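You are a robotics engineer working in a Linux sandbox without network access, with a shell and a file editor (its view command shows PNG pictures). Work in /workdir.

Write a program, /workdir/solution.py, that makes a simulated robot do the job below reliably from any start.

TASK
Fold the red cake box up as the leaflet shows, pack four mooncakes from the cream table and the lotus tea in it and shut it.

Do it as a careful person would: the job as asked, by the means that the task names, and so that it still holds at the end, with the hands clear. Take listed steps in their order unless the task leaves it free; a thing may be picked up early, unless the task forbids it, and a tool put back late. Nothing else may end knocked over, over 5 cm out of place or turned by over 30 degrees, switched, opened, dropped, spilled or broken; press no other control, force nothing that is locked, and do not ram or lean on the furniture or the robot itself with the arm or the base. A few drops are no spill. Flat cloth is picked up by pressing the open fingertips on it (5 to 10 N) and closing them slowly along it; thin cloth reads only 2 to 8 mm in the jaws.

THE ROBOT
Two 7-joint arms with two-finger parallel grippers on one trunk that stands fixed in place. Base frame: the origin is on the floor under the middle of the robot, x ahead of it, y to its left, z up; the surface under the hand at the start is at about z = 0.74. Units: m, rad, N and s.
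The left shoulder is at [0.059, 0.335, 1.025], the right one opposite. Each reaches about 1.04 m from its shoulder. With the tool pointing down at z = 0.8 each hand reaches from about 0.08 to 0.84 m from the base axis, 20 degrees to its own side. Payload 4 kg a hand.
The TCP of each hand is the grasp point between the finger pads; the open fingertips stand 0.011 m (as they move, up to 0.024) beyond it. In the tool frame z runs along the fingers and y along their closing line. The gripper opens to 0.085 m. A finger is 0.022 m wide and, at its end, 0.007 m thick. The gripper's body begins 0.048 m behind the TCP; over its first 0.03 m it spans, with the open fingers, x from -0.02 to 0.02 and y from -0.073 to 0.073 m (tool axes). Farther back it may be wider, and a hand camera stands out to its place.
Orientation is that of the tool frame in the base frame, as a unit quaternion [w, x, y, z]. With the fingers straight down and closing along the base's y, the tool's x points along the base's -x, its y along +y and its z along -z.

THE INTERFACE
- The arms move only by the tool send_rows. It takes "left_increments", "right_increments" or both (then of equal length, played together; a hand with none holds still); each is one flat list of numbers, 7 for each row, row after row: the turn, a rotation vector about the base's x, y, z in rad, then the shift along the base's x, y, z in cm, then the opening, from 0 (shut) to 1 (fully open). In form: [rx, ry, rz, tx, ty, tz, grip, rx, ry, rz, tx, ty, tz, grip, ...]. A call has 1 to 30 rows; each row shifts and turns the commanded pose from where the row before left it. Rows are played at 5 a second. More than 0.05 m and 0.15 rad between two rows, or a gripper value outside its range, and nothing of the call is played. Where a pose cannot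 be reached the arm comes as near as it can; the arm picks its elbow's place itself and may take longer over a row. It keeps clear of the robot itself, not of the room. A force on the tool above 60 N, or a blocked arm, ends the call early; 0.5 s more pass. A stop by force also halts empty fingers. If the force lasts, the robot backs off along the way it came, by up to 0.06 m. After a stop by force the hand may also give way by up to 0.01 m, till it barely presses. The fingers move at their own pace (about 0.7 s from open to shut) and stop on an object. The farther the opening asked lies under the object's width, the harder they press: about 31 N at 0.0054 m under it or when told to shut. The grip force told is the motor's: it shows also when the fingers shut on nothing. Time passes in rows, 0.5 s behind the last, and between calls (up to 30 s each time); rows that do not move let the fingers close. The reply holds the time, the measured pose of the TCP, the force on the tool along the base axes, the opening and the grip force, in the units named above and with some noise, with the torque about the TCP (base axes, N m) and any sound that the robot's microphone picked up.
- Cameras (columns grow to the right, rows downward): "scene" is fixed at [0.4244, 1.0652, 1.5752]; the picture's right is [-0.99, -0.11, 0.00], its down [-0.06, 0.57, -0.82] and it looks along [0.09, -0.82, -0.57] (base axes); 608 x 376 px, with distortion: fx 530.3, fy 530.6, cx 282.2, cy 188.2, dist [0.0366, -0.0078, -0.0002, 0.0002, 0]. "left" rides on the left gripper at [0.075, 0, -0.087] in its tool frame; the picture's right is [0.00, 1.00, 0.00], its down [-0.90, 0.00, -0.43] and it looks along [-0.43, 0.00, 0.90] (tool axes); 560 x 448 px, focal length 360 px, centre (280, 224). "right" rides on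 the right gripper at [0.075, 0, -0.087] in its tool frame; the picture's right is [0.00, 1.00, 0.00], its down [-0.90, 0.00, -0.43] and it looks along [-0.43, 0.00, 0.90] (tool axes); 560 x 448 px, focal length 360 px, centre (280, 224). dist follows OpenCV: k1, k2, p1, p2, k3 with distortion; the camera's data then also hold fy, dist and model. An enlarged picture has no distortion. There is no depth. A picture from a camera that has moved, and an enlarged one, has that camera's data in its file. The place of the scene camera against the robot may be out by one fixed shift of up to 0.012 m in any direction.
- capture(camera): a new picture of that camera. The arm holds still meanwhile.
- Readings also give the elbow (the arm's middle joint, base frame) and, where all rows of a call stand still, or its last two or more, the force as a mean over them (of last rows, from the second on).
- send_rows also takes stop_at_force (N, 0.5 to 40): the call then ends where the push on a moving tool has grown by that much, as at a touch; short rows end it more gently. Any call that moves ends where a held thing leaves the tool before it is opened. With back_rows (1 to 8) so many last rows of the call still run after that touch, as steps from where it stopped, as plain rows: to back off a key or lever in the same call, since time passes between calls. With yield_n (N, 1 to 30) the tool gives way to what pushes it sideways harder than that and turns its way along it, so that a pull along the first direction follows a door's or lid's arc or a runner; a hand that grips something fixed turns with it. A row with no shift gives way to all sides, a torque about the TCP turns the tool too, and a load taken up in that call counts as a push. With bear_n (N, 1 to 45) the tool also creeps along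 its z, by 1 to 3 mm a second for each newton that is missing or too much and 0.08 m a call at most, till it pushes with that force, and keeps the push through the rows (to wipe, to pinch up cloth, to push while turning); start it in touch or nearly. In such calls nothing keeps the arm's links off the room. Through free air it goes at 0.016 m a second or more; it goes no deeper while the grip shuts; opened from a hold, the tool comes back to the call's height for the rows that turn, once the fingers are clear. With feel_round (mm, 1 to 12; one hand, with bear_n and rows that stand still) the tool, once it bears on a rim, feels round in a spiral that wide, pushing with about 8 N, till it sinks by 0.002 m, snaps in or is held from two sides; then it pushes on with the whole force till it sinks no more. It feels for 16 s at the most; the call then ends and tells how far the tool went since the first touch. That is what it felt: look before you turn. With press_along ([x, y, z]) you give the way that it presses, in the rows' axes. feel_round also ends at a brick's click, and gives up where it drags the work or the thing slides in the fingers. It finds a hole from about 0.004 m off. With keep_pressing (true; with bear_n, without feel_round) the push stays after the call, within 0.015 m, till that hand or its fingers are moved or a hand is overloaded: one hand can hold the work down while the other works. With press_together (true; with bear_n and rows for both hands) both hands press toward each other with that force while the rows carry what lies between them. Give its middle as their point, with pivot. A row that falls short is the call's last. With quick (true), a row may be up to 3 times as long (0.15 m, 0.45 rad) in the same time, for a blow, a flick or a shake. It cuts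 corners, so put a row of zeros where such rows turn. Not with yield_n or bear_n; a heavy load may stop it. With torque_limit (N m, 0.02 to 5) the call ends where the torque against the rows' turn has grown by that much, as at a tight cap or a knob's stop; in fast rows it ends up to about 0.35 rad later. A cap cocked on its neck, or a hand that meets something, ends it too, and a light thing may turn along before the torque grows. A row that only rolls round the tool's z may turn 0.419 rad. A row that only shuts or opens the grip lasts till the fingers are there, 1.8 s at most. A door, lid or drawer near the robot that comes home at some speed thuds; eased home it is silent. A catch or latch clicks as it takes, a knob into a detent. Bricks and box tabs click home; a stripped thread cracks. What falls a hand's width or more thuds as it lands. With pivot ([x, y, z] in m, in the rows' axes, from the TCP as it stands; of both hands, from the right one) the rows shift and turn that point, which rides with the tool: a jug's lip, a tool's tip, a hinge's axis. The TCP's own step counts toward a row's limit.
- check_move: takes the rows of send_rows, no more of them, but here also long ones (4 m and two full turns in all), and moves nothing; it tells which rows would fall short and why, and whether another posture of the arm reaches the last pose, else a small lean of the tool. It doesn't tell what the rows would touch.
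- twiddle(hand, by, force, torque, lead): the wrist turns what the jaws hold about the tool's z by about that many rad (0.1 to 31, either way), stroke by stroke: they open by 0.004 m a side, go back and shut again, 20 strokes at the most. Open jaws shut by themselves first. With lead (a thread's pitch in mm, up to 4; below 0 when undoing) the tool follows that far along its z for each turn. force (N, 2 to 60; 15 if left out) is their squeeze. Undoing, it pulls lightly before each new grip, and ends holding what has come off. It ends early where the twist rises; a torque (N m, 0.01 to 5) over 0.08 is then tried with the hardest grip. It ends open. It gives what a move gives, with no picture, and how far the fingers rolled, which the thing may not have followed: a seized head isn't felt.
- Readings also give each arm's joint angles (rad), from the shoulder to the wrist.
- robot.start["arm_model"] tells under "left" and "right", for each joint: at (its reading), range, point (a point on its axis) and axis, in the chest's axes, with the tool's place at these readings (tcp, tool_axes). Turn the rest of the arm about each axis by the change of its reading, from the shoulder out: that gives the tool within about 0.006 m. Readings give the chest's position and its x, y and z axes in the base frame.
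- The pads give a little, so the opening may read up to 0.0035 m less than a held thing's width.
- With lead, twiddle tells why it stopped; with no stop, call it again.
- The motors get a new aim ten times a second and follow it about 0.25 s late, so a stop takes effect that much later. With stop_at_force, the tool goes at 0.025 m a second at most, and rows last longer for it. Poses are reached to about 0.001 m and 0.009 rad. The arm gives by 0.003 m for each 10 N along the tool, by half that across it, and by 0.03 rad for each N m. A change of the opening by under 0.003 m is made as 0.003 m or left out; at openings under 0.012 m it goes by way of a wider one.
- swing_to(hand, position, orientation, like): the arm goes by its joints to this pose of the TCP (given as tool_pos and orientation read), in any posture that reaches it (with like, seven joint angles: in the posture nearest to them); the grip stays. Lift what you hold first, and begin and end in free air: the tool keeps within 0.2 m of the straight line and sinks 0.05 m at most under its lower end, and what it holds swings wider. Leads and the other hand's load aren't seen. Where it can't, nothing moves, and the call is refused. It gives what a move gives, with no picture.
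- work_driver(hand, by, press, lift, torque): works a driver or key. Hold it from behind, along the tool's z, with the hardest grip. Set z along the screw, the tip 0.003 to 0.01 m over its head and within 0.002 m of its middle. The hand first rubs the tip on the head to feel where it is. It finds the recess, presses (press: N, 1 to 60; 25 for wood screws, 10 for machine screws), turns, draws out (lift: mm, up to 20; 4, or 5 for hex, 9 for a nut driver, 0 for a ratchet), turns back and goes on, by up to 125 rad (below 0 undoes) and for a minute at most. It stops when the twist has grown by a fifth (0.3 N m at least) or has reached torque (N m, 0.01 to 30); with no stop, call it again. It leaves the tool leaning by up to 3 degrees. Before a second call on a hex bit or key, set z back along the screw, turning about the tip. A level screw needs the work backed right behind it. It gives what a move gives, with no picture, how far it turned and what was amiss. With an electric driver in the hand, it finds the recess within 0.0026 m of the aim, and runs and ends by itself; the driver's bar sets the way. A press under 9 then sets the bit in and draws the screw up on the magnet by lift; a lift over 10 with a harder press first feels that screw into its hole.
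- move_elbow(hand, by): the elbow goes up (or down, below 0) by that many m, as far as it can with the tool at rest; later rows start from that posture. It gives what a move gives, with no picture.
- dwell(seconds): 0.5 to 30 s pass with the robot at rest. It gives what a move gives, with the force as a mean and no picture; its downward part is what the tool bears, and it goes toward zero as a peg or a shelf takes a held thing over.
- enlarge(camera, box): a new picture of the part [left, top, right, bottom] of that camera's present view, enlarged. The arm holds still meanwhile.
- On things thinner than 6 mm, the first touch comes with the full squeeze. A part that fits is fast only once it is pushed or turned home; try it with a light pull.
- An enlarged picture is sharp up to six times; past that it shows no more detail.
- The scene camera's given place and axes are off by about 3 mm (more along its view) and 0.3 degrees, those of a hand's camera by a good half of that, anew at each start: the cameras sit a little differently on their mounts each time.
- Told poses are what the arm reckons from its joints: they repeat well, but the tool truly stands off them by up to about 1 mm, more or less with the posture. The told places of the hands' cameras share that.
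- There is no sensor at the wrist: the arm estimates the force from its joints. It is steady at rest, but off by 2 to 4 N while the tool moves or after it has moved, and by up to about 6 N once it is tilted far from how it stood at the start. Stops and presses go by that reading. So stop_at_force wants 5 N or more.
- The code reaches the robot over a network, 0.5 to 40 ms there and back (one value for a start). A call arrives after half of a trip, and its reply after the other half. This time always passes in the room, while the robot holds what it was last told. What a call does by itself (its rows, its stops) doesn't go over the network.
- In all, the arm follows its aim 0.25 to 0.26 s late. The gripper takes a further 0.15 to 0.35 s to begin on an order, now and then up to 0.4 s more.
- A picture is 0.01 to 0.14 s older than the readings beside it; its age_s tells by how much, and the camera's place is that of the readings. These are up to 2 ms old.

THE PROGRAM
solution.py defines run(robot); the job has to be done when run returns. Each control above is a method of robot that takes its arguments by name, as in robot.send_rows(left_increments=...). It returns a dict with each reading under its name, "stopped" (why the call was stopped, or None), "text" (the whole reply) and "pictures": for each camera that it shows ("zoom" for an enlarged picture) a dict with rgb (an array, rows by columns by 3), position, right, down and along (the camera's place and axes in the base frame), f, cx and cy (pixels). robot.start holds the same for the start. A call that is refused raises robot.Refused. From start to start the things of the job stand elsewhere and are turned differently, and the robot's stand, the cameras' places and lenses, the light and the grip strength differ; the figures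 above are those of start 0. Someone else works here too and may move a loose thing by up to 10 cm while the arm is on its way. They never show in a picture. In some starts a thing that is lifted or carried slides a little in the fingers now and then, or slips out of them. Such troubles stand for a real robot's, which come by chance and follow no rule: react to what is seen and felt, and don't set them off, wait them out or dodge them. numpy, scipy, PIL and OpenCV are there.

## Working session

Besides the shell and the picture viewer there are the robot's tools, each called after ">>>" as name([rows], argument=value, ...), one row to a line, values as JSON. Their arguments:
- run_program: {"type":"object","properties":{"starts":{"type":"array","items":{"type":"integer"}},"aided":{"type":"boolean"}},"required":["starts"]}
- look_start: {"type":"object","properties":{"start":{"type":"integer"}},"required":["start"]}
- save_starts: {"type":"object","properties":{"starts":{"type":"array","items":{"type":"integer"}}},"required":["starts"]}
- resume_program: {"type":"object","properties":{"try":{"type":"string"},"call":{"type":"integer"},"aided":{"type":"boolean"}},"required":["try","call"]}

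Start 0 reads:
clock: 0.0
left_tool_pos: [0.5026, 0.2069, 1.0198]
left_orientation: [0.0, 0.0, 1.0, 0.0]
left_force: [0.0, 0.0, 0.0]
left_wrist_torque: [0.0, 0.0, 0.0]
left_finger_gap: 0.0852
left_finger_force: 0.1
left_joint angles: [-0.18, 0.473, -0.703, 1.447, 0.307, 1.333, 2.601]
left_elbow: [0.2431, 0.3699, 1.4011]
right_tool_pos: [0.5263, -0.2676, 0.9939]
right_orientation: [0.0, 0.0, 1.0, 0.0]
right_force: [0.0, 0.0, 0.0]
right_wrist_torque: [0.0, 0.0, 0.0]
right_finger_gap: 0.0852
right_finger_force: 0.1
right_joint angles: [-0.428, 0.602, -0.951, 1.461, 0.494, 1.332, 2.585]
right_elbow: [0.2692, -0.434, 1.375]
chest position: [-0.0001, 0.0001, 1.025]
chest axes: [[1.0, 0.0, 0.0], [0.0, 1.0, 0.0], [0.0, 0.0, 1.0]]
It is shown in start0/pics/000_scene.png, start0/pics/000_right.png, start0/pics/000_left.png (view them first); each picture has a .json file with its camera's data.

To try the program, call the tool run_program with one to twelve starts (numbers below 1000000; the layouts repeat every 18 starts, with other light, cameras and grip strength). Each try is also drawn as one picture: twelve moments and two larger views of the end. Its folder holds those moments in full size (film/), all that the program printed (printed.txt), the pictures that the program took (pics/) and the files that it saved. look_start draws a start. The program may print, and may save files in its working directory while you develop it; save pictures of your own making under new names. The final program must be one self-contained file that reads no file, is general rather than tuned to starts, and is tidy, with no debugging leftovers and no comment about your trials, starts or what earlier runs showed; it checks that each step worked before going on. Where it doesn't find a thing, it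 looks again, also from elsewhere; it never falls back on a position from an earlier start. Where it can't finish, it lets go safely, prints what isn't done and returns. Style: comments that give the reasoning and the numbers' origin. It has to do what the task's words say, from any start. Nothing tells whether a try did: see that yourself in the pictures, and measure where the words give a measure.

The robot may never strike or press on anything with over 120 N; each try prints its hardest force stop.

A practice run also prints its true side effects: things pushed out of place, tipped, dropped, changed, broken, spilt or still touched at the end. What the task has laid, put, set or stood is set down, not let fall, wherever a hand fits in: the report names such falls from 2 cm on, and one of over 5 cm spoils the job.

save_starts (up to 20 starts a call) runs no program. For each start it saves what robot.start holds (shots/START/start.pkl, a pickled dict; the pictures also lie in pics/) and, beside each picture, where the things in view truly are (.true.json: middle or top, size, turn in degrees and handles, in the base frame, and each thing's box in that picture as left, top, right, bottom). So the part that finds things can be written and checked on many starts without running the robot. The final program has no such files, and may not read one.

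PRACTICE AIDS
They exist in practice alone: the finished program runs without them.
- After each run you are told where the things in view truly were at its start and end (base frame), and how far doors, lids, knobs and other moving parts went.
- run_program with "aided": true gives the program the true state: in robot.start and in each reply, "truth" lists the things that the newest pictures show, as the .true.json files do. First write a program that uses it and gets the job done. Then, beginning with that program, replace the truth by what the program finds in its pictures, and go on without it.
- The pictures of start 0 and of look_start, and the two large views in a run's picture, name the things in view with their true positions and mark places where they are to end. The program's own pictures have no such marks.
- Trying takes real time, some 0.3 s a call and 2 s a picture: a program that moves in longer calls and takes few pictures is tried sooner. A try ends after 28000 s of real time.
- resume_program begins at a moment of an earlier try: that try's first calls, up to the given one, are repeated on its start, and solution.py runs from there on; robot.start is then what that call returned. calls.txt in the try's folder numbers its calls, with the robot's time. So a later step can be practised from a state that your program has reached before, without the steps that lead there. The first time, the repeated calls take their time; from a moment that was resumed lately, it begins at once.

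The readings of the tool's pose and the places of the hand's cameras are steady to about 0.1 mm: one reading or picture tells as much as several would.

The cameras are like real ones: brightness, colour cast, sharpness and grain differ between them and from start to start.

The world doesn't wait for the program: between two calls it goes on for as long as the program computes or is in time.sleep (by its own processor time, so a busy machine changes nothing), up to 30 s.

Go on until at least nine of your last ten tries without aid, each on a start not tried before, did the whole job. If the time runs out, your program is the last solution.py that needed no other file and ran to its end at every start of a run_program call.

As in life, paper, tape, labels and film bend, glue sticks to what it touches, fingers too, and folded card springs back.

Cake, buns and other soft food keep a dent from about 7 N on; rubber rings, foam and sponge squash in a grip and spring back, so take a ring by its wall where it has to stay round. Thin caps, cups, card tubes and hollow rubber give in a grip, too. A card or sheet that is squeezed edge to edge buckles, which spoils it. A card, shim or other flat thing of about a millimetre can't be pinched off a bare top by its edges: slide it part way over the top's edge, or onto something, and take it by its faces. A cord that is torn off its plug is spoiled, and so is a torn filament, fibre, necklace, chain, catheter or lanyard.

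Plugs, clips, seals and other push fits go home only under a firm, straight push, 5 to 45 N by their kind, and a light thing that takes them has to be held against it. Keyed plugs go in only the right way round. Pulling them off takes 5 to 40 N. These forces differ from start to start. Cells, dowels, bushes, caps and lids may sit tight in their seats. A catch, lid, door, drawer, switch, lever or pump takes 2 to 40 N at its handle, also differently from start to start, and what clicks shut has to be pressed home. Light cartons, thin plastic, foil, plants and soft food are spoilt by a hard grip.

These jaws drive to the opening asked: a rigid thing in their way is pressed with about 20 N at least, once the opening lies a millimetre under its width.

```bash
cd /workdir; ls -laR . | head -60; for f in start0/pics/*.json; do echo $f; cat $f; echo; done; nproc; free -g; python3 -V
```

```text
.:
total 16
drwxr-xr-x  4 agent agent 4096 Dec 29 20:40 .
drwxr-xr-x 22 root  root  4096 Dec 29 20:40 ..
drwxr-xr-x  2 agent agent 4096 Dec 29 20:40 pics
drwxr-xr-x  3 agent agent 4096 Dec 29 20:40 start0

./pics:
total 8
drwxr-xr-x 2 agent agent 4096 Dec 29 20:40 .
drwxr-xr-x 4 agent agent 4096 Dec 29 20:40 ..

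./start0:
total 12
drwxr-xr-x 3 agent agent 4096 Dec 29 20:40 .
drwxr-xr-x 4 agent agent 4096 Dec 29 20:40 ..
drwxr-xr-x 2 agent agent 4096 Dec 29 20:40 pics

./start0/pics:
total 1008
drwxr-xr-x 2 agent agent   4096 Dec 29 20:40 .
drwxr-xr-x 3 agent agent   4096 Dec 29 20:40 ..
-rw-r--r-- 1 agent agent    196 Jan  1  1970 000_left.json
-rw-r--r-- 1 agent agent 335745 Jan  1  1970 000_left.png
-rw-r--r-- 1 agent agent    198 Jan  1  1970 000_right.json
-rw-r--r-- 1 agent agent 340197 Jan  1  1970 000_right.png
-rw-r--r-- 1 agent agent    277 Jan  1  1970 000_scene.json
-rw-r--r-- 1 agent agent 330616 Jan  1  1970 000_scene.png
start0/pics/000_left.json
{"position": [0.426, 0.2062, 1.1074], "right": [-0.0005, 1.0, -0.0011], "down": [0.9026, 0.0009, 0.4304], "along": [0.4304, -0.0008, -0.9026], "f": 360.4, "cx": 280.0, "cy": 224.0, "age_s": 0.017}
start0/pics/000_right.json
{"position": [0.4504, -0.2675, 1.0815], "right": [-0.0003, 1.0, -0.0003], "down": [0.9027, 0.0004, 0.4303], "along": [0.4303, -0.0001, -0.9027], "f": 360.4, "cx": 280.0, "cy": 224.0, "age_s": 0.028}
start0/pics/000_scene.json
{"position": [0.4244, 1.0652, 1.5752], "right": [-0.9944, -0.1061, 0.0], "down": [-0.0608, 0.5695, -0.8198], "along": [0.087, -0.8151, -0.5727], "f": 530.3, "cx": 282.2, "cy": 188.2, "fy": 530.6, "dist": [0.0366, -0.0078, -0.0002, 0.0002, 0], "model": "radial", "age_s": 0.024}
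2
               total        used        free      shared  buff/cache   available
Mem:               3           0           3           0           0           3
Swap:              0           0           0
Python 3.13.15
```

View /workdir/start0/pics/000_scene.png

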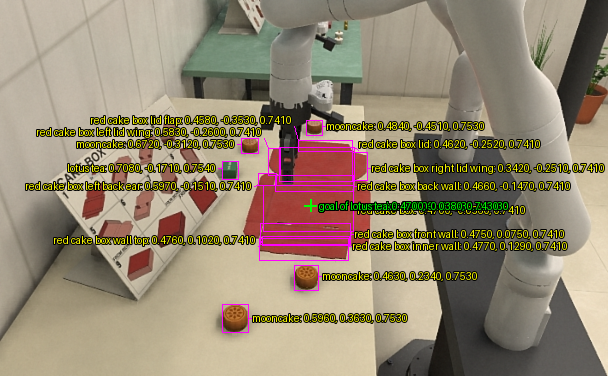

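View /workdir/start0/pics/000_right.png

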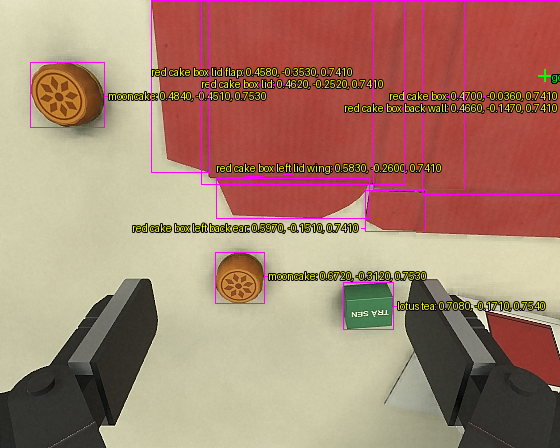

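View /workdir/start0/pics/000_left.png

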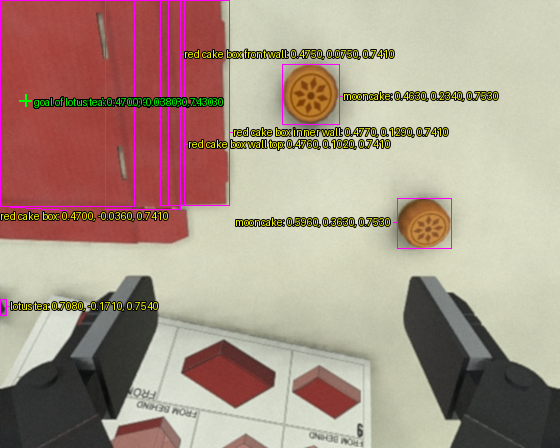

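>>> save_starts(starts=[0,1,2,3,4,5,6,7,8,9,10,11,12,13,14,15,16,17])

```text
shots/0: start.pkl, pics/000_scene.true.json, pics/000_right.true.json, pics/000_left.true.json
shots/1: start.pkl, pics/000_scene.true.json, pics/000_right.true.json, pics/000_left.true.json
shots/2: start.pkl, pics/000_scene.true.json, pics/000_right.true.json, pics/000_left.true.json
shots/3: start.pkl, pics/000_scene.true.json, pics/000_right.true.json, pics/000_left.true.json
shots/4: start.pkl, pics/000_scene.true.json, pics/000_right.true.json, pics/000_left.true.json
shots/5: start.pkl, pics/000_scene.true.json, pics/000_right.true.json, pics/000_left.true.json
shots/6: start.pkl, pics/000_scene.true.json, pics/000_right.true.json, pics/000_left.true.json
shots/7: start.pkl, pics/000_scene.true.json, pics/000_right.true.json, pics/000_left.true.json
shots/8: start.pkl, pics/000_scene.true.json, pics/000_right.true.json, pics/000_left.true.json
shots/9: start.pkl, pics/000_scene.true.json, pics/000_right.true.json, pics/000_left.true.json
shots/10: start.pkl, pics/000_scene.true.json, pics/000_right.true.json, pics/000_left.true.json
shots/11: start.pkl, pics/000_scene.true.json, pics/000_right.true.json, pics/000_left.true.json
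shots/12: start.pkl, pics/000_scene.true.json, pics/000_right.true.json, pics/000_left.true.json
shots/13: start.pkl, pics/000_scene.true.json, pics/000_right.true.json, pics/000_left.true.json
shots/14: start.pkl, pics/000_scene.true.json, pics/000_right.true.json, pics/000_left.true.json
shots/15: start.pkl, pics/000_scene.true.json, pics/000_right.true.json, pics/000_left.true.json
shots/16: start.pkl, pics/000_scene.true.json, pics/000_right.true.json, pics/000_left.true.json
shots/17: start.pkl, pics/000_scene.true.json, pics/000_right.true.json, pics/000_left.true.json
```

```bash
cd /workdir; ls -la shots/0 shots/0/pics; python3 -c "
import json
for c in ['scene','left','right']:
    d=json.load(open(f'shots/0/pics/000_{c}.true.json'))
    print(c)
    for x in (d if isinstance(d,list) else d.items()): print('  ',x)
import pickle
s=pickle.load(open('shots/0/start.pkl','rb'))
for k,v in s.items():
    if k!='pictures': print(k,':',v)
print({k:list(v.keys()) for k,v in s['pictures'].items()})
"; pip list 2>/dev/null
```

```text
shots/0:
total 2160
drwxr-xr-x  3 agent agent    4096 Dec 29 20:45 .
drwxr-xr-x 20 agent agent    4096 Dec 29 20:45 ..
drwxr-xr-x  2 agent agent    4096 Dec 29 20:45 pics
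-rw-r--r--  1 agent agent 2195902 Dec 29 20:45 start.pkl

shots/0/pics:
total 1004
drwxr-xr-x 2 agent agent   4096 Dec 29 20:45 .
drwxr-xr-x 3 agent agent   4096 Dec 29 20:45 ..
-rw-r--r-- 1 agent agent    196 Jan  1  1970 000_left.json
-rw-r--r-- 1 agent agent 335252 Jan  1  1970 000_left.png
-rw-r--r-- 1 agent agent   3022 Jan  1  1970 000_left.true.json
-rw-r--r-- 1 agent agent    198 Jan  1  1970 000_right.json
-rw-r--r-- 1 agent agent 341938 Jan  1  1970 000_right.png
-rw-r--r-- 1 agent agent   3085 Jan  1  1970 000_right.true.json
-rw-r--r-- 1 agent agent    277 Jan  1  1970 000_scene.json
-rw-r--r-- 1 agent agent 313800 Jan  1  1970 000_scene.png
-rw-r--r-- 1 agent agent   3269 Jan  1  1970 000_scene.true.json
scene
   ('time_s', 0.0)
   ('things', [{'name': 'red cake box', 'centre': [0.47, -0.036, 0.741], 'size': [0.213, 0.173, 0.003], 'yaw': 178.0, 'tilt': 0, 'foot_top_z': [0.74, 0.743], 'box': [263, 185, 353, 231]}, {'name': 'mooncake', 'centre': [0.672, -0.312, 0.753], 'size': [0.052, 0.052, 0.027], 'yaw': 13.0, 'tilt': 0, 'foot_top_z': [0.74, 0.767], 'box': [241, 138, 258, 153]}, {'name': 'red cake box inside', 'top': [0.47, -0.038, 0.743], 'size': [0.186, 0.136], 'yaw': 178.0}, {'name': 'mooncake', 'centre': [0.484, -0.451, 0.753], 'size': [0.052, 0.052, 0.027], 'yaw': -40.0, 'tilt': 0, 'foot_top_z': [0.74, 0.767], 'box': [306, 120, 322, 135]}, {'name': 'mooncake', 'centre': [0.463, 0.234, 0.753], 'size': [0.052, 0.052, 0.027], 'yaw': -55.0, 'tilt': 0, 'foot_top_z': [0.74, 0.767], 'box': [294, 265, 318, 290]}, {'name': 'mooncake', 'centre': [0.596, 0.363, 0.753], 'size': [0.052, 0.052, 0.027], 'yaw': -36.0, 'tilt': 0, 'foot_top_z': [0.74, 0.767], 'box': [222, 304, 248, 332]}, {'name': 'lotus tea', 'centre': [0.708, -0.171, 0.754], 'size': [0.05, 0.04, 0.028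], 'yaw': -85.0, 'tilt': 0, 'foot_top_z': [0.74, 0.768], 'box': [222, 161, 238, 179]}, {'name': 'red cake box left lid wing', 'centre': [0.583, -0.26, 0.741], 'handles': [[0.596, -0.271, 0.741]], 'moves': 'turns', 'axis': [-0.04, -1.0, 0.0], 'pivot': [0.564, -0.256, 0.741], 'now': 0.0, 'shut_open': [90.0, 0.0], 'box': [268, 148, 280, 175]}, {'name': 'red cake box lid', 'centre': [0.462, -0.252, 0.741], 'moves': 'turns', 'axis': [-1.0, 0.04, 0.0], 'pivot': [0.465, -0.171, 0.741], 'now': 0.0, 'shut_open': [90.0, 0.0], 'box': [279, 147, 354, 181]}, {'name': 'red cake box lid flap', 'centre': [0.458, -0.353, 0.741], 'handles': [[0.458, -0.365, 0.741]], 'moves': 'turns', 'axis': [-1.0, 0.04, 0.0], 'pivot': [0.459, -0.333, 0.741], 'now': 0.0, 'shut_open': [90.0, 0.0], 'box': [298, 140, 352, 151]}, {'name': 'red cake box back wall', 'centre': [0.466, -0.147, 0.741], 'moves': 'turns', 'axis': [-1.0, 0.04, 0.0], 'pivot': [0.467, -0.123, 0.741], 'now': -0.0, 'shut_open': [90.0, 0.0], 'box': [275, 175, 353, 191]}, {'name': 'red cake box left back ear', 'centre': [0.597, -0.151, 0.741], 'handles': [[0.586, -0.171, 0.741]], 'moves': 'turns', 'axis': [-1.0, 0.04, 0.0], 'pivot': [0.598, -0.124, 0.741], 'now': 0.0, 'shut_open': [90.0, 0.0], 'box': [258, 173, 276, 185]}, {'name': 'red cake box inner wall', 'centre': [0.477, 0.129, 0.741], 'handles': [[0.477, 0.145, 0.741]], 'moves': 'turns', 'axis': [1.0, -0.04, 0.0], 'pivot': [0.476, 0.105, 0.741], 'now': -0.0, 'shut_open': [90.0, 0.0], 'box': [259, 238, 348, 260]}, {'name': 'red cake box wall top', 'centre': [0.476, 0.102, 0.741], 'moves': 'turns', 'axis': [1.0, -0.04, 0.0], 'pivot': [0.476, 0.098, 0.741], 'now': -0.0, 'shut_open': [90.0, 0.0], 'box': [262, 236, 349, 245]}, {'name': 'red cake box front wall', 'centre': [0.475, 0.075, 0.741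], 'moves': 'turns', 'axis': [1.0, -0.04, 0.0], 'pivot': [0.474, 0.051, 0.741], 'now': -0.0, 'shut_open': [90.0, 0.0], 'box': [260, 223, 350, 244]}, {'name': 'red cake box right lid wing', 'centre': [0.342, -0.251, 0.741], 'handles': [[0.328, -0.261, 0.741]], 'moves': 'turns', 'axis': [0.04, 1.0, 0.0], 'pivot': [0.36, -0.248, 0.741], 'now': 0.0, 'shut_open': [90.0, 0.0], 'box': [352, 152, 367, 180]}])
left
   ('time_s', 0.0)
   ('things', [{'name': 'red cake box', 'centre': [0.47, -0.036, 0.741], 'size': [0.213, 0.173, 0.003], 'yaw': 178.0, 'tilt': 0, 'foot_top_z': [0.74, 0.743], 'box': [0, 0, 134, 206]}, {'name': 'mooncake', 'centre': [0.672, -0.312, 0.753], 'size': [0.052, 0.052, 0.027], 'yaw': 13.0, 'tilt': 0, 'foot_top_z': [0.74, 0.767]}, {'name': 'red cake box inside', 'top': [0.47, -0.038, 0.743], 'size': [0.186, 0.136], 'yaw': 178.0}, {'name': 'mooncake', 'centre': [0.484, -0.451, 0.753], 'size': [0.052, 0.052, 0.027], 'yaw': -40.0, 'tilt': 0, 'foot_top_z': [0.74, 0.767]}, {'name': 'mooncake', 'centre': [0.463, 0.234, 0.753], 'size': [0.052, 0.052, 0.027], 'yaw': -55.0, 'tilt': 0, 'foot_top_z': [0.74, 0.767], 'box': [282, 64, 339, 124]}, {'name': 'mooncake', 'centre': [0.596, 0.363, 0.753], 'size': [0.052, 0.052, 0.027], 'yaw': -36.0, 'tilt': 0, 'foot_top_z': [0.74, 0.767], 'box': [397, 198, 451, 248]}, {'name': 'lotus tea', 'centre': [0.708, -0.171, 0.754], 'size': [0.05, 0.04, 0.028], 'yaw': -85.0, 'tilt': 0, 'foot_top_z': [0.74, 0.768], 'box': [0, 299, 6, 315]}, {'name': 'red cake box left lid wing', 'centre': [0.583, -0.26, 0.741], 'handles': [[0.596, -0.271, 0.741]], 'moves': 'turns', 'axis': [-0.04, -1.0, 0.0], 'pivot': [0.564, -0.256, 0.741], 'now': 0.0, 'shut_open': [90.0, 0.0]}, {'name': 'red cake box lid', 'centre': [0.462, -0.252, 0.741], 'moves': 'turns',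 'axis': [-1.0, 0.04, 0.0], 'pivot': [0.465, -0.171, 0.741], 'now': 0.0, 'shut_open': [90.0, 0.0]}, {'name': 'red cake box lid flap', 'centre': [0.458, -0.353, 0.741], 'handles': [[0.458, -0.365, 0.741]], 'moves': 'turns', 'axis': [-1.0, 0.04, 0.0], 'pivot': [0.459, -0.333, 0.741], 'now': 0.0, 'shut_open': [90.0, 0.0]}, {'name': 'red cake box back wall', 'centre': [0.466, -0.147, 0.741], 'moves': 'turns', 'axis': [-1.0, 0.04, 0.0], 'pivot': [0.467, -0.123, 0.741], 'now': -0.0, 'shut_open': [90.0, 0.0]}, {'name': 'red cake box left back ear', 'centre': [0.597, -0.151, 0.741], 'handles': [[0.586, -0.171, 0.741]], 'moves': 'turns', 'axis': [-1.0, 0.04, 0.0], 'pivot': [0.598, -0.124, 0.741], 'now': 0.0, 'shut_open': [90.0, 0.0]}, {'name': 'red cake box inner wall', 'centre': [0.477, 0.129, 0.741], 'handles': [[0.477, 0.145, 0.741]], 'moves': 'turns', 'axis': [1.0, -0.04, 0.0], 'pivot': [0.476, 0.105, 0.741], 'now': -0.0, 'shut_open': [90.0, 0.0], 'box': [168, 0, 229, 205]}, {'name': 'red cake box wall top', 'centre': [0.476, 0.102, 0.741], 'moves': 'turns', 'axis': [1.0, -0.04, 0.0], 'pivot': [0.476, 0.098, 0.741], 'now': -0.0, 'shut_open': [90.0, 0.0], 'box': [160, 0, 184, 205]}, {'name': 'red cake box front wall', 'centre': [0.475, 0.075, 0.741], 'moves': 'turns', 'axis': [1.0, -0.04, 0.0], 'pivot': [0.474, 0.051, 0.741], 'now': -0.0, 'shut_open': [90.0, 0.0], 'box': [105, 0, 180, 209]}, {'name': 'red cake box right lid wing', 'centre': [0.342, -0.251, 0.741], 'handles': [[0.328, -0.261, 0.741]], 'moves': 'turns', 'axis': [0.04, 1.0, 0.0], 'pivot': [0.36, -0.248, 0.741], 'now': 0.0, 'shut_open': [90.0, 0.0]}])
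right
   ('time_s', 0.0)
   ('things', [{'name': 'red cake box', 'centre': [0.47, -0.036, 0.741], 'size': [0.213, 0.173, 0.003], 'yaw': 178.0, 'tilt': 0, 'foot_top_z': [0.74, 0.743], 'box': [422, 0, 560, 194]}, {'name': 'mooncake', 'centre': [0.672, -0.312, 0.753], 'size': [0.052, 0.052, 0.027], 'yaw': 13.0, 'tilt': 0, 'foot_top_z': [0.74, 0.767], 'box': [215, 252, 264, 303]}, {'name': 'red cake box inside', 'top': [0.47, -0.038, 0.743], 'size': [0.186, 0.136], 'yaw': 178.0}, {'name': 'mooncake', 'centre': [0.484, -0.451, 0.753], 'size': [0.052, 0.052, 0.027], 'yaw': -40.0, 'tilt': 0, 'foot_top_z': [0.74, 0.767], 'box': [30, 62, 104, 127]}, {'name': 'mooncake', 'centre': [0.463, 0.234, 0.753], 'size': [0.052, 0.052, 0.027], 'yaw': -55.0, 'tilt': 0, 'foot_top_z': [0.74, 0.767]}, {'name': 'mooncake', 'centre': [0.596, 0.363, 0.753], 'size': [0.052, 0.052, 0.027], 'yaw': -36.0, 'tilt': 0, 'foot_top_z': [0.74, 0.767]}, {'name': 'lotus tea', 'centre': [0.708, -0.171, 0.754], 'size': [0.05, 0.04, 0.028], 'yaw': -85.0, 'tilt': 0, 'foot_top_z': [0.74, 0.768], 'box': [343, 282, 393, 329]}, {'name': 'red cake box left lid wing', 'centre': [0.583, -0.26, 0.741], 'handles': [[0.596, -0.271, 0.741]], 'moves': 'turns', 'axis': [-0.04, -1.0, 0.0], 'pivot': [0.564, -0.256, 0.741], 'now': 0.0, 'shut_open': [90.0, 0.0], 'box': [216, 178, 369, 218]}, {'name': 'red cake box lid', 'centre': [0.462, -0.252, 0.741], 'moves': 'turns', 'axis': [-1.0, 0.04, 0.0], 'pivot': [0.465, -0.171, 0.741], 'now': 0.0, 'shut_open': [90.0, 0.0], 'box': [201, 0, 404, 184]}, {'name': 'red cake box lid flap', 'centre': [0.458, -0.353, 0.741], 'handles': [[0.458, -0.365, 0.741]], 'moves': 'turns', 'axis': [-1.0, 0.04, 0.0], 'pivot': [0.459, -0.333, 0.741], 'now': 0.0, 'shut_open': [90.0, 0.0], 'box': [151, 0, 209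, 172]}, {'name': 'red cake box back wall', 'centre': [0.466, -0.147, 0.741], 'moves': 'turns', 'axis': [-1.0, 0.04, 0.0], 'pivot': [0.467, -0.123, 0.741], 'now': -0.0, 'shut_open': [90.0, 0.0], 'box': [373, 0, 464, 189]}, {'name': 'red cake box left back ear', 'centre': [0.597, -0.151, 0.741], 'handles': [[0.586, -0.171, 0.741]], 'moves': 'turns', 'axis': [-1.0, 0.04, 0.0], 'pivot': [0.598, -0.124, 0.741], 'now': 0.0, 'shut_open': [90.0, 0.0], 'box': [365, 190, 425, 231]}, {'name': 'red cake box inner wall', 'centre': [0.477, 0.129, 0.741], 'handles': [[0.477, 0.145, 0.741]], 'moves': 'turns', 'axis': [1.0, -0.04, 0.0], 'pivot': [0.476, 0.105, 0.741], 'now': -0.0, 'shut_open': [90.0, 0.0]}, {'name': 'red cake box wall top', 'centre': [0.476, 0.102, 0.741], 'moves': 'turns', 'axis': [1.0, -0.04, 0.0], 'pivot': [0.476, 0.098, 0.741], 'now': -0.0, 'shut_open': [90.0, 0.0]}, {'name': 'red cake box front wall', 'centre': [0.475, 0.075, 0.741], 'moves': 'turns', 'axis': [1.0, -0.04, 0.0], 'pivot': [0.474, 0.051, 0.741], 'now': -0.0, 'shut_open': [90.0, 0.0]}, {'name': 'red cake box right lid wing', 'centre': [0.342, -0.251, 0.741], 'handles': [[0.328, -0.261, 0.741]], 'moves': 'turns', 'axis': [0.04, 1.0, 0.0], 'pivot': [0.36, -0.248, 0.741], 'now': 0.0, 'shut_open': [90.0, 0.0]}])
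stopped : None
text : clock: 0.0
left_tool_pos: [0.5026, 0.2069, 1.0198]
left_orientation: [0.0, 0.0, 1.0, 0.0]
left_force: [0.0, 0.0, 0.0]
left_wrist_torque: [0.0, 0.0, 0.0]
left_finger_gap: 0.0852
left_finger_force: 0.1
left_joint angles: [-0.18, 0.473, -0.703, 1.447, 0.307, 1.333, 2.601]
left_elbow: [0.2431, 0.3699, 1.4011]
right_tool_pos: [0.5263, -0.2676, 0.9939]
right_orientation: [0.0, 0.0, 1.0, 0.0]
right_force: [0.0, 0.0, 0.0]
right_wrist_torque: [0.0, 0.0, 0.0]
right_finger_gap: 0.0852
right_finger_force: 0.1
right_joint angles: [-0.428, 0.602, -0.951, 1.461, 0.494, 1.332, 2.585]
right_elbow: [0.2692, -0.434, 1.375]
chest position: [-0.0001, 0.0001, 1.025]
chest axes: [[1.0, 0.0, 0.0], [0.0, 1.0, 0.0], [0.0, 0.0, 1.0]]
clock : 0.0
left_tool_pos : [0.5026, 0.2069, 1.0198]
left_orientation : [0.0, 0.0, 1.0, 0.0]
left_force : [0.0, 0.0, 0.0]
left_wrist_torque : [0.0, 0.0, 0.0]
left_finger_gap : 0.0852
left_finger_force : 0.1
left_joint angles : [-0.18, 0.473, -0.703, 1.447, 0.307, 1.333, 2.601]
left_elbow : [0.2431, 0.3699, 1.4011]
right_tool_pos : [0.5263, -0.2676, 0.9939]
right_orientation : [0.0, 0.0, 1.0, 0.0]
right_force : [0.0, 0.0, 0.0]
right_wrist_torque : [0.0, 0.0, 0.0]
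right_finger_gap : 0.0852
right_finger_force : 0.1
right_joint angles : [-0.428, 0.602, -0.951, 1.461, 0.494, 1.332, 2.585]
right_elbow : [0.2692, -0.434, 1.375]
chest position : [-0.0001, 0.0001, 1.025]
chest axes : [[1.0, 0.0, 0.0], [0.0, 1.0, 0.0], [0.0, 0.0, 1.0]]
arm_model : {'left': {'at': [-0.17925, 0.47229, -0.70284, 1.44775, 0.307, 1.33273, 2.59984], 'range': [[-3.05433, 3.05433], [-2.19911, 2.19911], [-3.05433, 3.05433], [0.03491, 2.53073], [-3.05433, 3.05433], [-2.04204, 2.04204], [-3.05433, 3.05433]], 'point': [[0.06, 0.33, -0.1284], [0.059, 0.3353, 0.0], [0.1521, 0.3586, 0.1874], [0.2435, 0.3703, 0.3766], [0.4143, 0.2604, 0.3295], [0.5025, 0.2072, 0.3045], [0.5025, 0.2069, 0.1371]], 'axis': [[0.0, 0.0, -1.0], [-0.1784, 0.984, 0.0], [0.4476, 0.0811, 0.8905], [0.4304, 0.8534, -0.2941], [0.8329, -0.501, -0.2351], [0.5154, 0.857, -0.0003], [0.0004, -0.0006, -1.0]], 'slides': [False, False, False, False, False, False, False], 'tcp': [0.5025, 0.2068, -0.005], 'tool_axes': [[-1.0, -0.0003, -0.0004], [-0.0003, 1.0, -0.0006], [0.0004, -0.0006, -1.0]]}, 'right': {'at': [-0.4283, 0.60161, -0.95173, 1.46102, 0.49445, 1.33204, 2.58501], 'range': [[-3.05433, 3.05433], [-2.19911, 2.19911], [-3.05433, 3.05433], [0.03491, 2.53073], [-3.05433, 3.05433], [-2.04204, 2.04204], [-3.05433, 3.05433]], 'point': [[0.06, -0.33, -0.1284], [0.0578, -0.3349, 0.0], [0.1634, -0.3901, 0.1734], [0.2694, -0.4345, 0.3498], [0.439, -0.3223, 0.3035], [0.5263, -0.2678, 0.2785], [0.5263, -0.2677, 0.1111]], 'axis': [[0.0, 0.0, 1.0], [0.4153, 0.9097, 0.0], [-0.5149, 0.2351, -0.8244], [-0.3698, 0.8067, 0.461], [-0.8251, -0.5132, 0.2362], [-0.5282, 0.8491, -0.0001], [-0.0004, -0.0001, 1.0]], 'slides': [False, False, False, False, False, False, False], 'tcp': [0.5264, -0.2676, -0.031], 'tool_axes': [[-1.0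, 0.0001, -0.0004], [0.0001, 1.0, 0.0001], [0.0004, 0.0001, -1.0]]}}
{'scene': ['position', 'right', 'down', 'along', 'f', 'cx', 'cy', 'fy', 'dist', 'model', 'age_s', 'rgb'], 'right': ['position', 'right', 'down', 'along', 'f', 'cx', 'cy', 'age_s', 'rgb'], 'left': ['position', 'right', 'down', 'along', 'f', 'cx', 'cy', 'age_s', 'rgb']}
```

```bash
cd /workdir; mkdir -p tools view; cat > tools/montage.py <<'EOF'
import sys
from PIL import Image, ImageDraw
def montage(files, out, cols=3, scale=1.0, labels=None):
    ims=[Image.open(f).convert('RGB') for f in files]
    ims=[i.resize((int(i.width*scale),int(i.height*scale)),Image.LANCZOS) for i in ims]
    w=max(i.width for i in ims); h=max(i.height for i in ims)
    rows=(len(ims)+cols-1)//cols
    M=Image.new('RGB',(w*cols,h*rows))
    for k,i in enumerate(ims):
        M.paste(i,((k%cols)*w,(k//cols)*h))
        d=ImageDraw.Draw(M); t=labels[k] if labels else files[k][-28:]
        d.rectangle([(k%cols)*w,(k//cols)*h,(k%cols)*w+6*len(t)+4,(k//cols)*h+12],fill=(0,0,0))
        d.text(((k%cols)*w+2,(k//cols)*h),t,fill=(255,255,0))
    M.save(out)
if __name__=='__main__':
    montage(sys.argv[4:],sys.argv[1],int(sys.argv[2]),float(sys.argv[3]))
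EOF
python3 tools/montage.py view/a.png 3 1 $(for i in 0 1 2 3 4 5 6 7 8; do echo shots/$i/pics/000_scene.png; done)
python3 tools/montage.py view/b.png 3 1 $(for i in 9 10 11 12 13 14 15 16 17; do echo shots/$i/pics/000_scene.png; done)
python3 -c "
import json,pickle
for i in range(18):
    d=json.load(open(f'shots/{i}/pics/000_scene.true.json'))
    s=pickle.load(open(f'shots/{i}/start.pkl','rb'))
    print(i,'L',s['left_tool_pos'],'R',s['right_tool_pos'],'cam',s['pictures']['scene']['position'], s['chest position'])
    for t in d['things']:
        if t['name'] in('red cake box',): print('   ',t['name'],t['centre'],t['size'],t['yaw'])
    print('     ',[(t['name'][:9],t['centre'][:2],t['size'][0]) for t in d['things'] if 'box' not in t['name']])
"; python3 -c "import scipy,cv2,numpy;print(scipy.__version__,cv2.__version__,numpy.__version__)"; python3 -c "import matplotlib"; python3 -c "import mujoco"
```

```text
0 L [0.5026, 0.2069, 1.0198] R [0.5263, -0.2676, 0.9939] cam [0.4244 1.0652 1.5752] [-0.0001, 0.0001, 1.025]
    red cake box [0.47, -0.036, 0.741] [0.213, 0.173, 0.003] 178.0
      [('mooncake', [0.672, -0.312], 0.052), ('mooncake', [0.484, -0.451], 0.052), ('mooncake', [0.463, 0.234], 0.052), ('mooncake', [0.596, 0.363], 0.052), ('lotus tea', [0.708, -0.171], 0.05)]
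1 L [0.5086, 0.1915, 1.0356] R [0.492, -0.2321, 1.0169] cam [ 0.4821 -0.7451  1.4044] [-0.0, -0.0001, 1.0248]
    red cake box [0.528, 0.014, 0.741] [0.213, 0.173, 0.003] 149.0
      [('mooncake', [0.499, 0.341], 0.052), ('mooncake', [0.562, -0.398], 0.052), ('mooncake', [0.403, 0.312], 0.052), ('mooncake', [0.728, -0.348], 0.052), ('lotus tea', [0.668, -0.224], 0.05)]
2 L [0.4423, 0.1284, 1.0531] R [0.4876, -0.2408, 1.0442] cam [0.2565 0.6997 1.4716] [-0.0, 0.0001, 1.0248]
    red cake box [0.515, 0.061, 0.741] [0.213, 0.173, 0.003] 158.0
      [('mooncake', [0.475, -0.367], 0.052), ('mooncake', [0.594, -0.32], 0.052), ('mooncake', [0.529, 0.374], 0.052), ('mooncake', [0.381, 0.288], 0.052), ('lotus tea', [0.763, -0.411], 0.05)]
3 L [0.4988, 0.2148, 1.0293] R [0.497, -0.2209, 1.0157] cam [ 0.3826 -0.8683  1.2625] [-0.0002, -0.0, 1.0247]
    red cake box [0.489, 0.015, 0.741] [0.213, 0.173, 0.003] -159.0
      [('mooncake', [0.617, -0.411], 0.052), ('mooncake', [0.58, 0.302], 0.052), ('mooncake', [0.46, 0.339], 0.052), ('mooncake', [0.477, -0.378], 0.052), ('lotus tea', [0.75, -0.257], 0.05)]
4 L [0.4961, 0.2221, 0.9999] R [0.4138, -0.6443, 0.9841] cam [ 0.471  -0.7158  1.7021] [-0.0, -0.0, 1.0249]
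    red cake box [0.594, 0.08, 0.741] [0.213, 0.173, 0.003] 148.0
      [('mooncake', [0.439, 0.343], 0.052), ('mooncake', [0.855, -0.206], 0.052), ('mooncake', [0.713, -0.195], 0.052), ('mooncake', [0.71, 0.326], 0.052), ('lotus tea', [0.822, -0.33], 0.05)]
5 L [0.5132, 0.1794, 0.9715] R [0.5154, -0.2682, 0.9885] cam [0.2731 0.9967 1.5965] [-0.0001, -0.0, 1.0248]
    red cake box [0.583, 0.047, 0.741] [0.213, 0.173, 0.003] 175.0
      [('mooncake', [0.509, -0.358], 0.052), ('mooncake', [0.573, 0.379], 0.052), ('mooncake', [0.701, 0.313], 0.052), ('mooncake', [0.656, -0.351], 0.052), ('lotus tea', [0.747, -0.263], 0.05)]
6 L [0.5269, 0.278, 0.9884] R [0.5253, -0.2793, 0.9863] cam [-0.0896  0.7491  2.2761] [0.0002, 0.0002, 1.0248]
    red cake box [0.602, 0.075, 0.741] [0.213, 0.173, 0.003] 173.0
      [('mooncake', [0.511, -0.37], 0.052), ('mooncake', [0.567, 0.366], 0.052), ('mooncake', [0.84, -0.42], 0.052), ('mooncake', [0.452, 0.356], 0.052), ('lotus tea', [0.77, -0.122], 0.05)]
7 L [0.4823, 0.2502, 1.024] R [0.5021, -0.2092, 1.057] cam [0.1956 0.991  1.5701] [-0.0001, -0.0, 1.0247]
    red cake box [0.641, 0.13, 0.741] [0.213, 0.173, 0.003] 166.0
      [('mooncake', [0.576, 0.423], 0.052), ('mooncake', [0.79, -0.306], 0.052), ('mooncake', [0.719, 0.397], 0.052), ('mooncake', [0.614, -0.274], 0.052), ('lotus tea', [0.804, -0.154], 0.05)]
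8 L [0.4811, 0.2525, 0.9963] R [0.5125, -0.1813, 0.9942] cam [ 0.2658 -0.9241  1.6934] [0.0, -0.0001, 1.0248]
    red cake box [0.483, 0.101, 0.741] [0.213, 0.173, 0.003] 144.0
      [('mooncake', [0.602, 0.42], 0.052), ('mooncake', [0.626, -0.343], 0.052), ('mooncake', [0.53, -0.348], 0.052), ('mooncake', [0.391, 0.36], 0.052), ('lotus tea', [0.625, -0.208], 0.05)]
9 L [0.497, 0.2199, 0.9832] R [0.5051, -0.2018, 0.9944] cam [0.4019 0.1848 1.7959] [0.0, -0.0, 1.0247]
    red cake box [0.546, 0.074, 0.741] [0.213, 0.173, 0.003] 157.0
      [('mooncake', [0.883, -0.294], 0.052), ('mooncake', [0.652, 0.337], 0.052), ('mooncake', [0.418, 0.347], 0.052), ('mooncake', [0.5, -0.329], 0.052), ('lotus tea', [0.725, -0.081], 0.05)]
10 L [0.5055, 0.1991, 1.0529] R [0.416, -0.197, 1.0772] cam [ 0.4802 -0.6862  1.5459] [0.0001, 0.0, 1.0248]
    red cake box [0.572, 0.063, 0.741] [0.213, 0.173, 0.003] -167.0
      [('mooncake', [0.693, 0.317], 0.052), ('mooncake', [0.424, 0.387], 0.052), ('mooncake', [0.677, -0.285], 0.052), ('mooncake', [0.647, -0.401], 0.052), ('lotus tea', [0.849, -0.235], 0.05)]
11 L [0.5315, 0.1115, 0.986] R [0.4626, -0.2854, 1.0768] cam [ 0.4279 -0.7324  1.5349] [-0.0, -0.0, 1.0249]
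    red cake box [0.522, 0.049, 0.741] [0.213, 0.173, 0.003] -177.0
      [('mooncake', [0.542, -0.404], 0.052), ('mooncake', [0.399, 0.297], 0.052), ('mooncake', [0.724, -0.328], 0.052), ('mooncake', [0.555, 0.291], 0.052), ('lotus tea', [0.767, -0.446], 0.05)]
12 L [0.4903, 0.2339, 0.9919] R [0.4993, -0.2153, 1.0615] cam [ 0.2379 -1.1673  2.1176] [0.0, -0.0001, 1.0247]
    red cake box [0.616, 0.074, 0.741] [0.213, 0.173, 0.003] -169.0
      [('mooncake', [0.595, -0.334], 0.052), ('mooncake', [0.479, 0.355], 0.052), ('mooncake', [0.483, -0.37], 0.052), ('mooncake', [0.397, 0.365], 0.052), ('lotus tea', [0.682, -0.356], 0.05)]
13 L [0.5501, 0.3013, 0.9757] R [0.4311, -0.1608, 1.068] cam [ 0.1458 -0.6894  1.1404] [0.0, -0.0001, 1.0247]
    red cake box [0.607, 0.079, 0.742] [0.213, 0.173, 0.003] 164.0
      [('mooncake', [0.616, -0.311], 0.052), ('mooncake', [0.417, 0.453], 0.052), ('mooncake', [0.676, 0.351], 0.052), ('mooncake', [0.823, -0.209], 0.052), ('lotus tea', [0.741, -0.152], 0.05)]
14 L [0.5231, 0.3677, 1.049] R [0.5182, -0.1628, 0.9747] cam [0.3228 0.074  1.8052] [0.0, -0.0001, 1.025]
    red cake box [0.541, 0.159, 0.741] [0.213, 0.173, 0.003] 167.0
      [('mooncake', [0.698, -0.118], 0.052), ('mooncake', [0.577, 0.444], 0.052), ('mooncake', [0.597, -0.328], 0.052), ('mooncake', [0.454, 0.453], 0.052), ('lotus tea', [0.813, -0.245], 0.05)]
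15 L [0.439, 0.137, 1.0562] R [0.482, -0.2507, 1.0642] cam [ 0.3095 -0.7277  1.5054] [-0.0001, 0.0001, 1.0249]
    red cake box [0.485, 0.026, 0.741] [0.213, 0.173, 0.003] 167.0
      [('mooncake', [0.574, -0.369], 0.052), ('mooncake', [0.485, 0.33], 0.052), ('mooncake', [0.62, 0.336], 0.052), ('mooncake', [0.406, -0.37], 0.052), ('lotus tea', [0.694, -0.192], 0.05)]
16 L [0.5255, 0.1393, 0.9805] R [0.5481, -0.3051, 0.9924] cam [ 0.5964 -0.7109  1.503 ] [0.0, 0.0, 1.0249]
    red cake box [0.526, -0.033, 0.741] [0.213, 0.173, 0.003] -177.0
      [('mooncake', [0.736, -0.302], 0.052), ('mooncake', [0.427, 0.283], 0.052), ('mooncake', [0.724, -0.419], 0.052), ('mooncake', [0.552, 0.256], 0.052), ('lotus tea', [0.808, -0.228], 0.05)]
17 L [0.5014, 0.2096, 1.0408] R [0.499, -0.2152, 1.0501] cam [0.4905 0.5941 1.607 ] [0.0003, -0.0001, 1.0248]
    red cake box [0.56, 0.101, 0.741] [0.213, 0.173, 0.003] 178.0
      [('mooncake', [0.732, 0.393], 0.052), ('mooncake', [0.628, -0.399], 0.052), ('mooncake', [0.783, -0.306], 0.052), ('mooncake', [0.44, 0.322], 0.052), ('lotus tea', [0.77, -0.187], 0.05)]
1.16.1 4.12.0 2.3.5Traceback (most recent call last):
  File "<string>", line 1, in <module>
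    import matplotlib
ModuleNotFoundError: No module named 'matplotlib'
```

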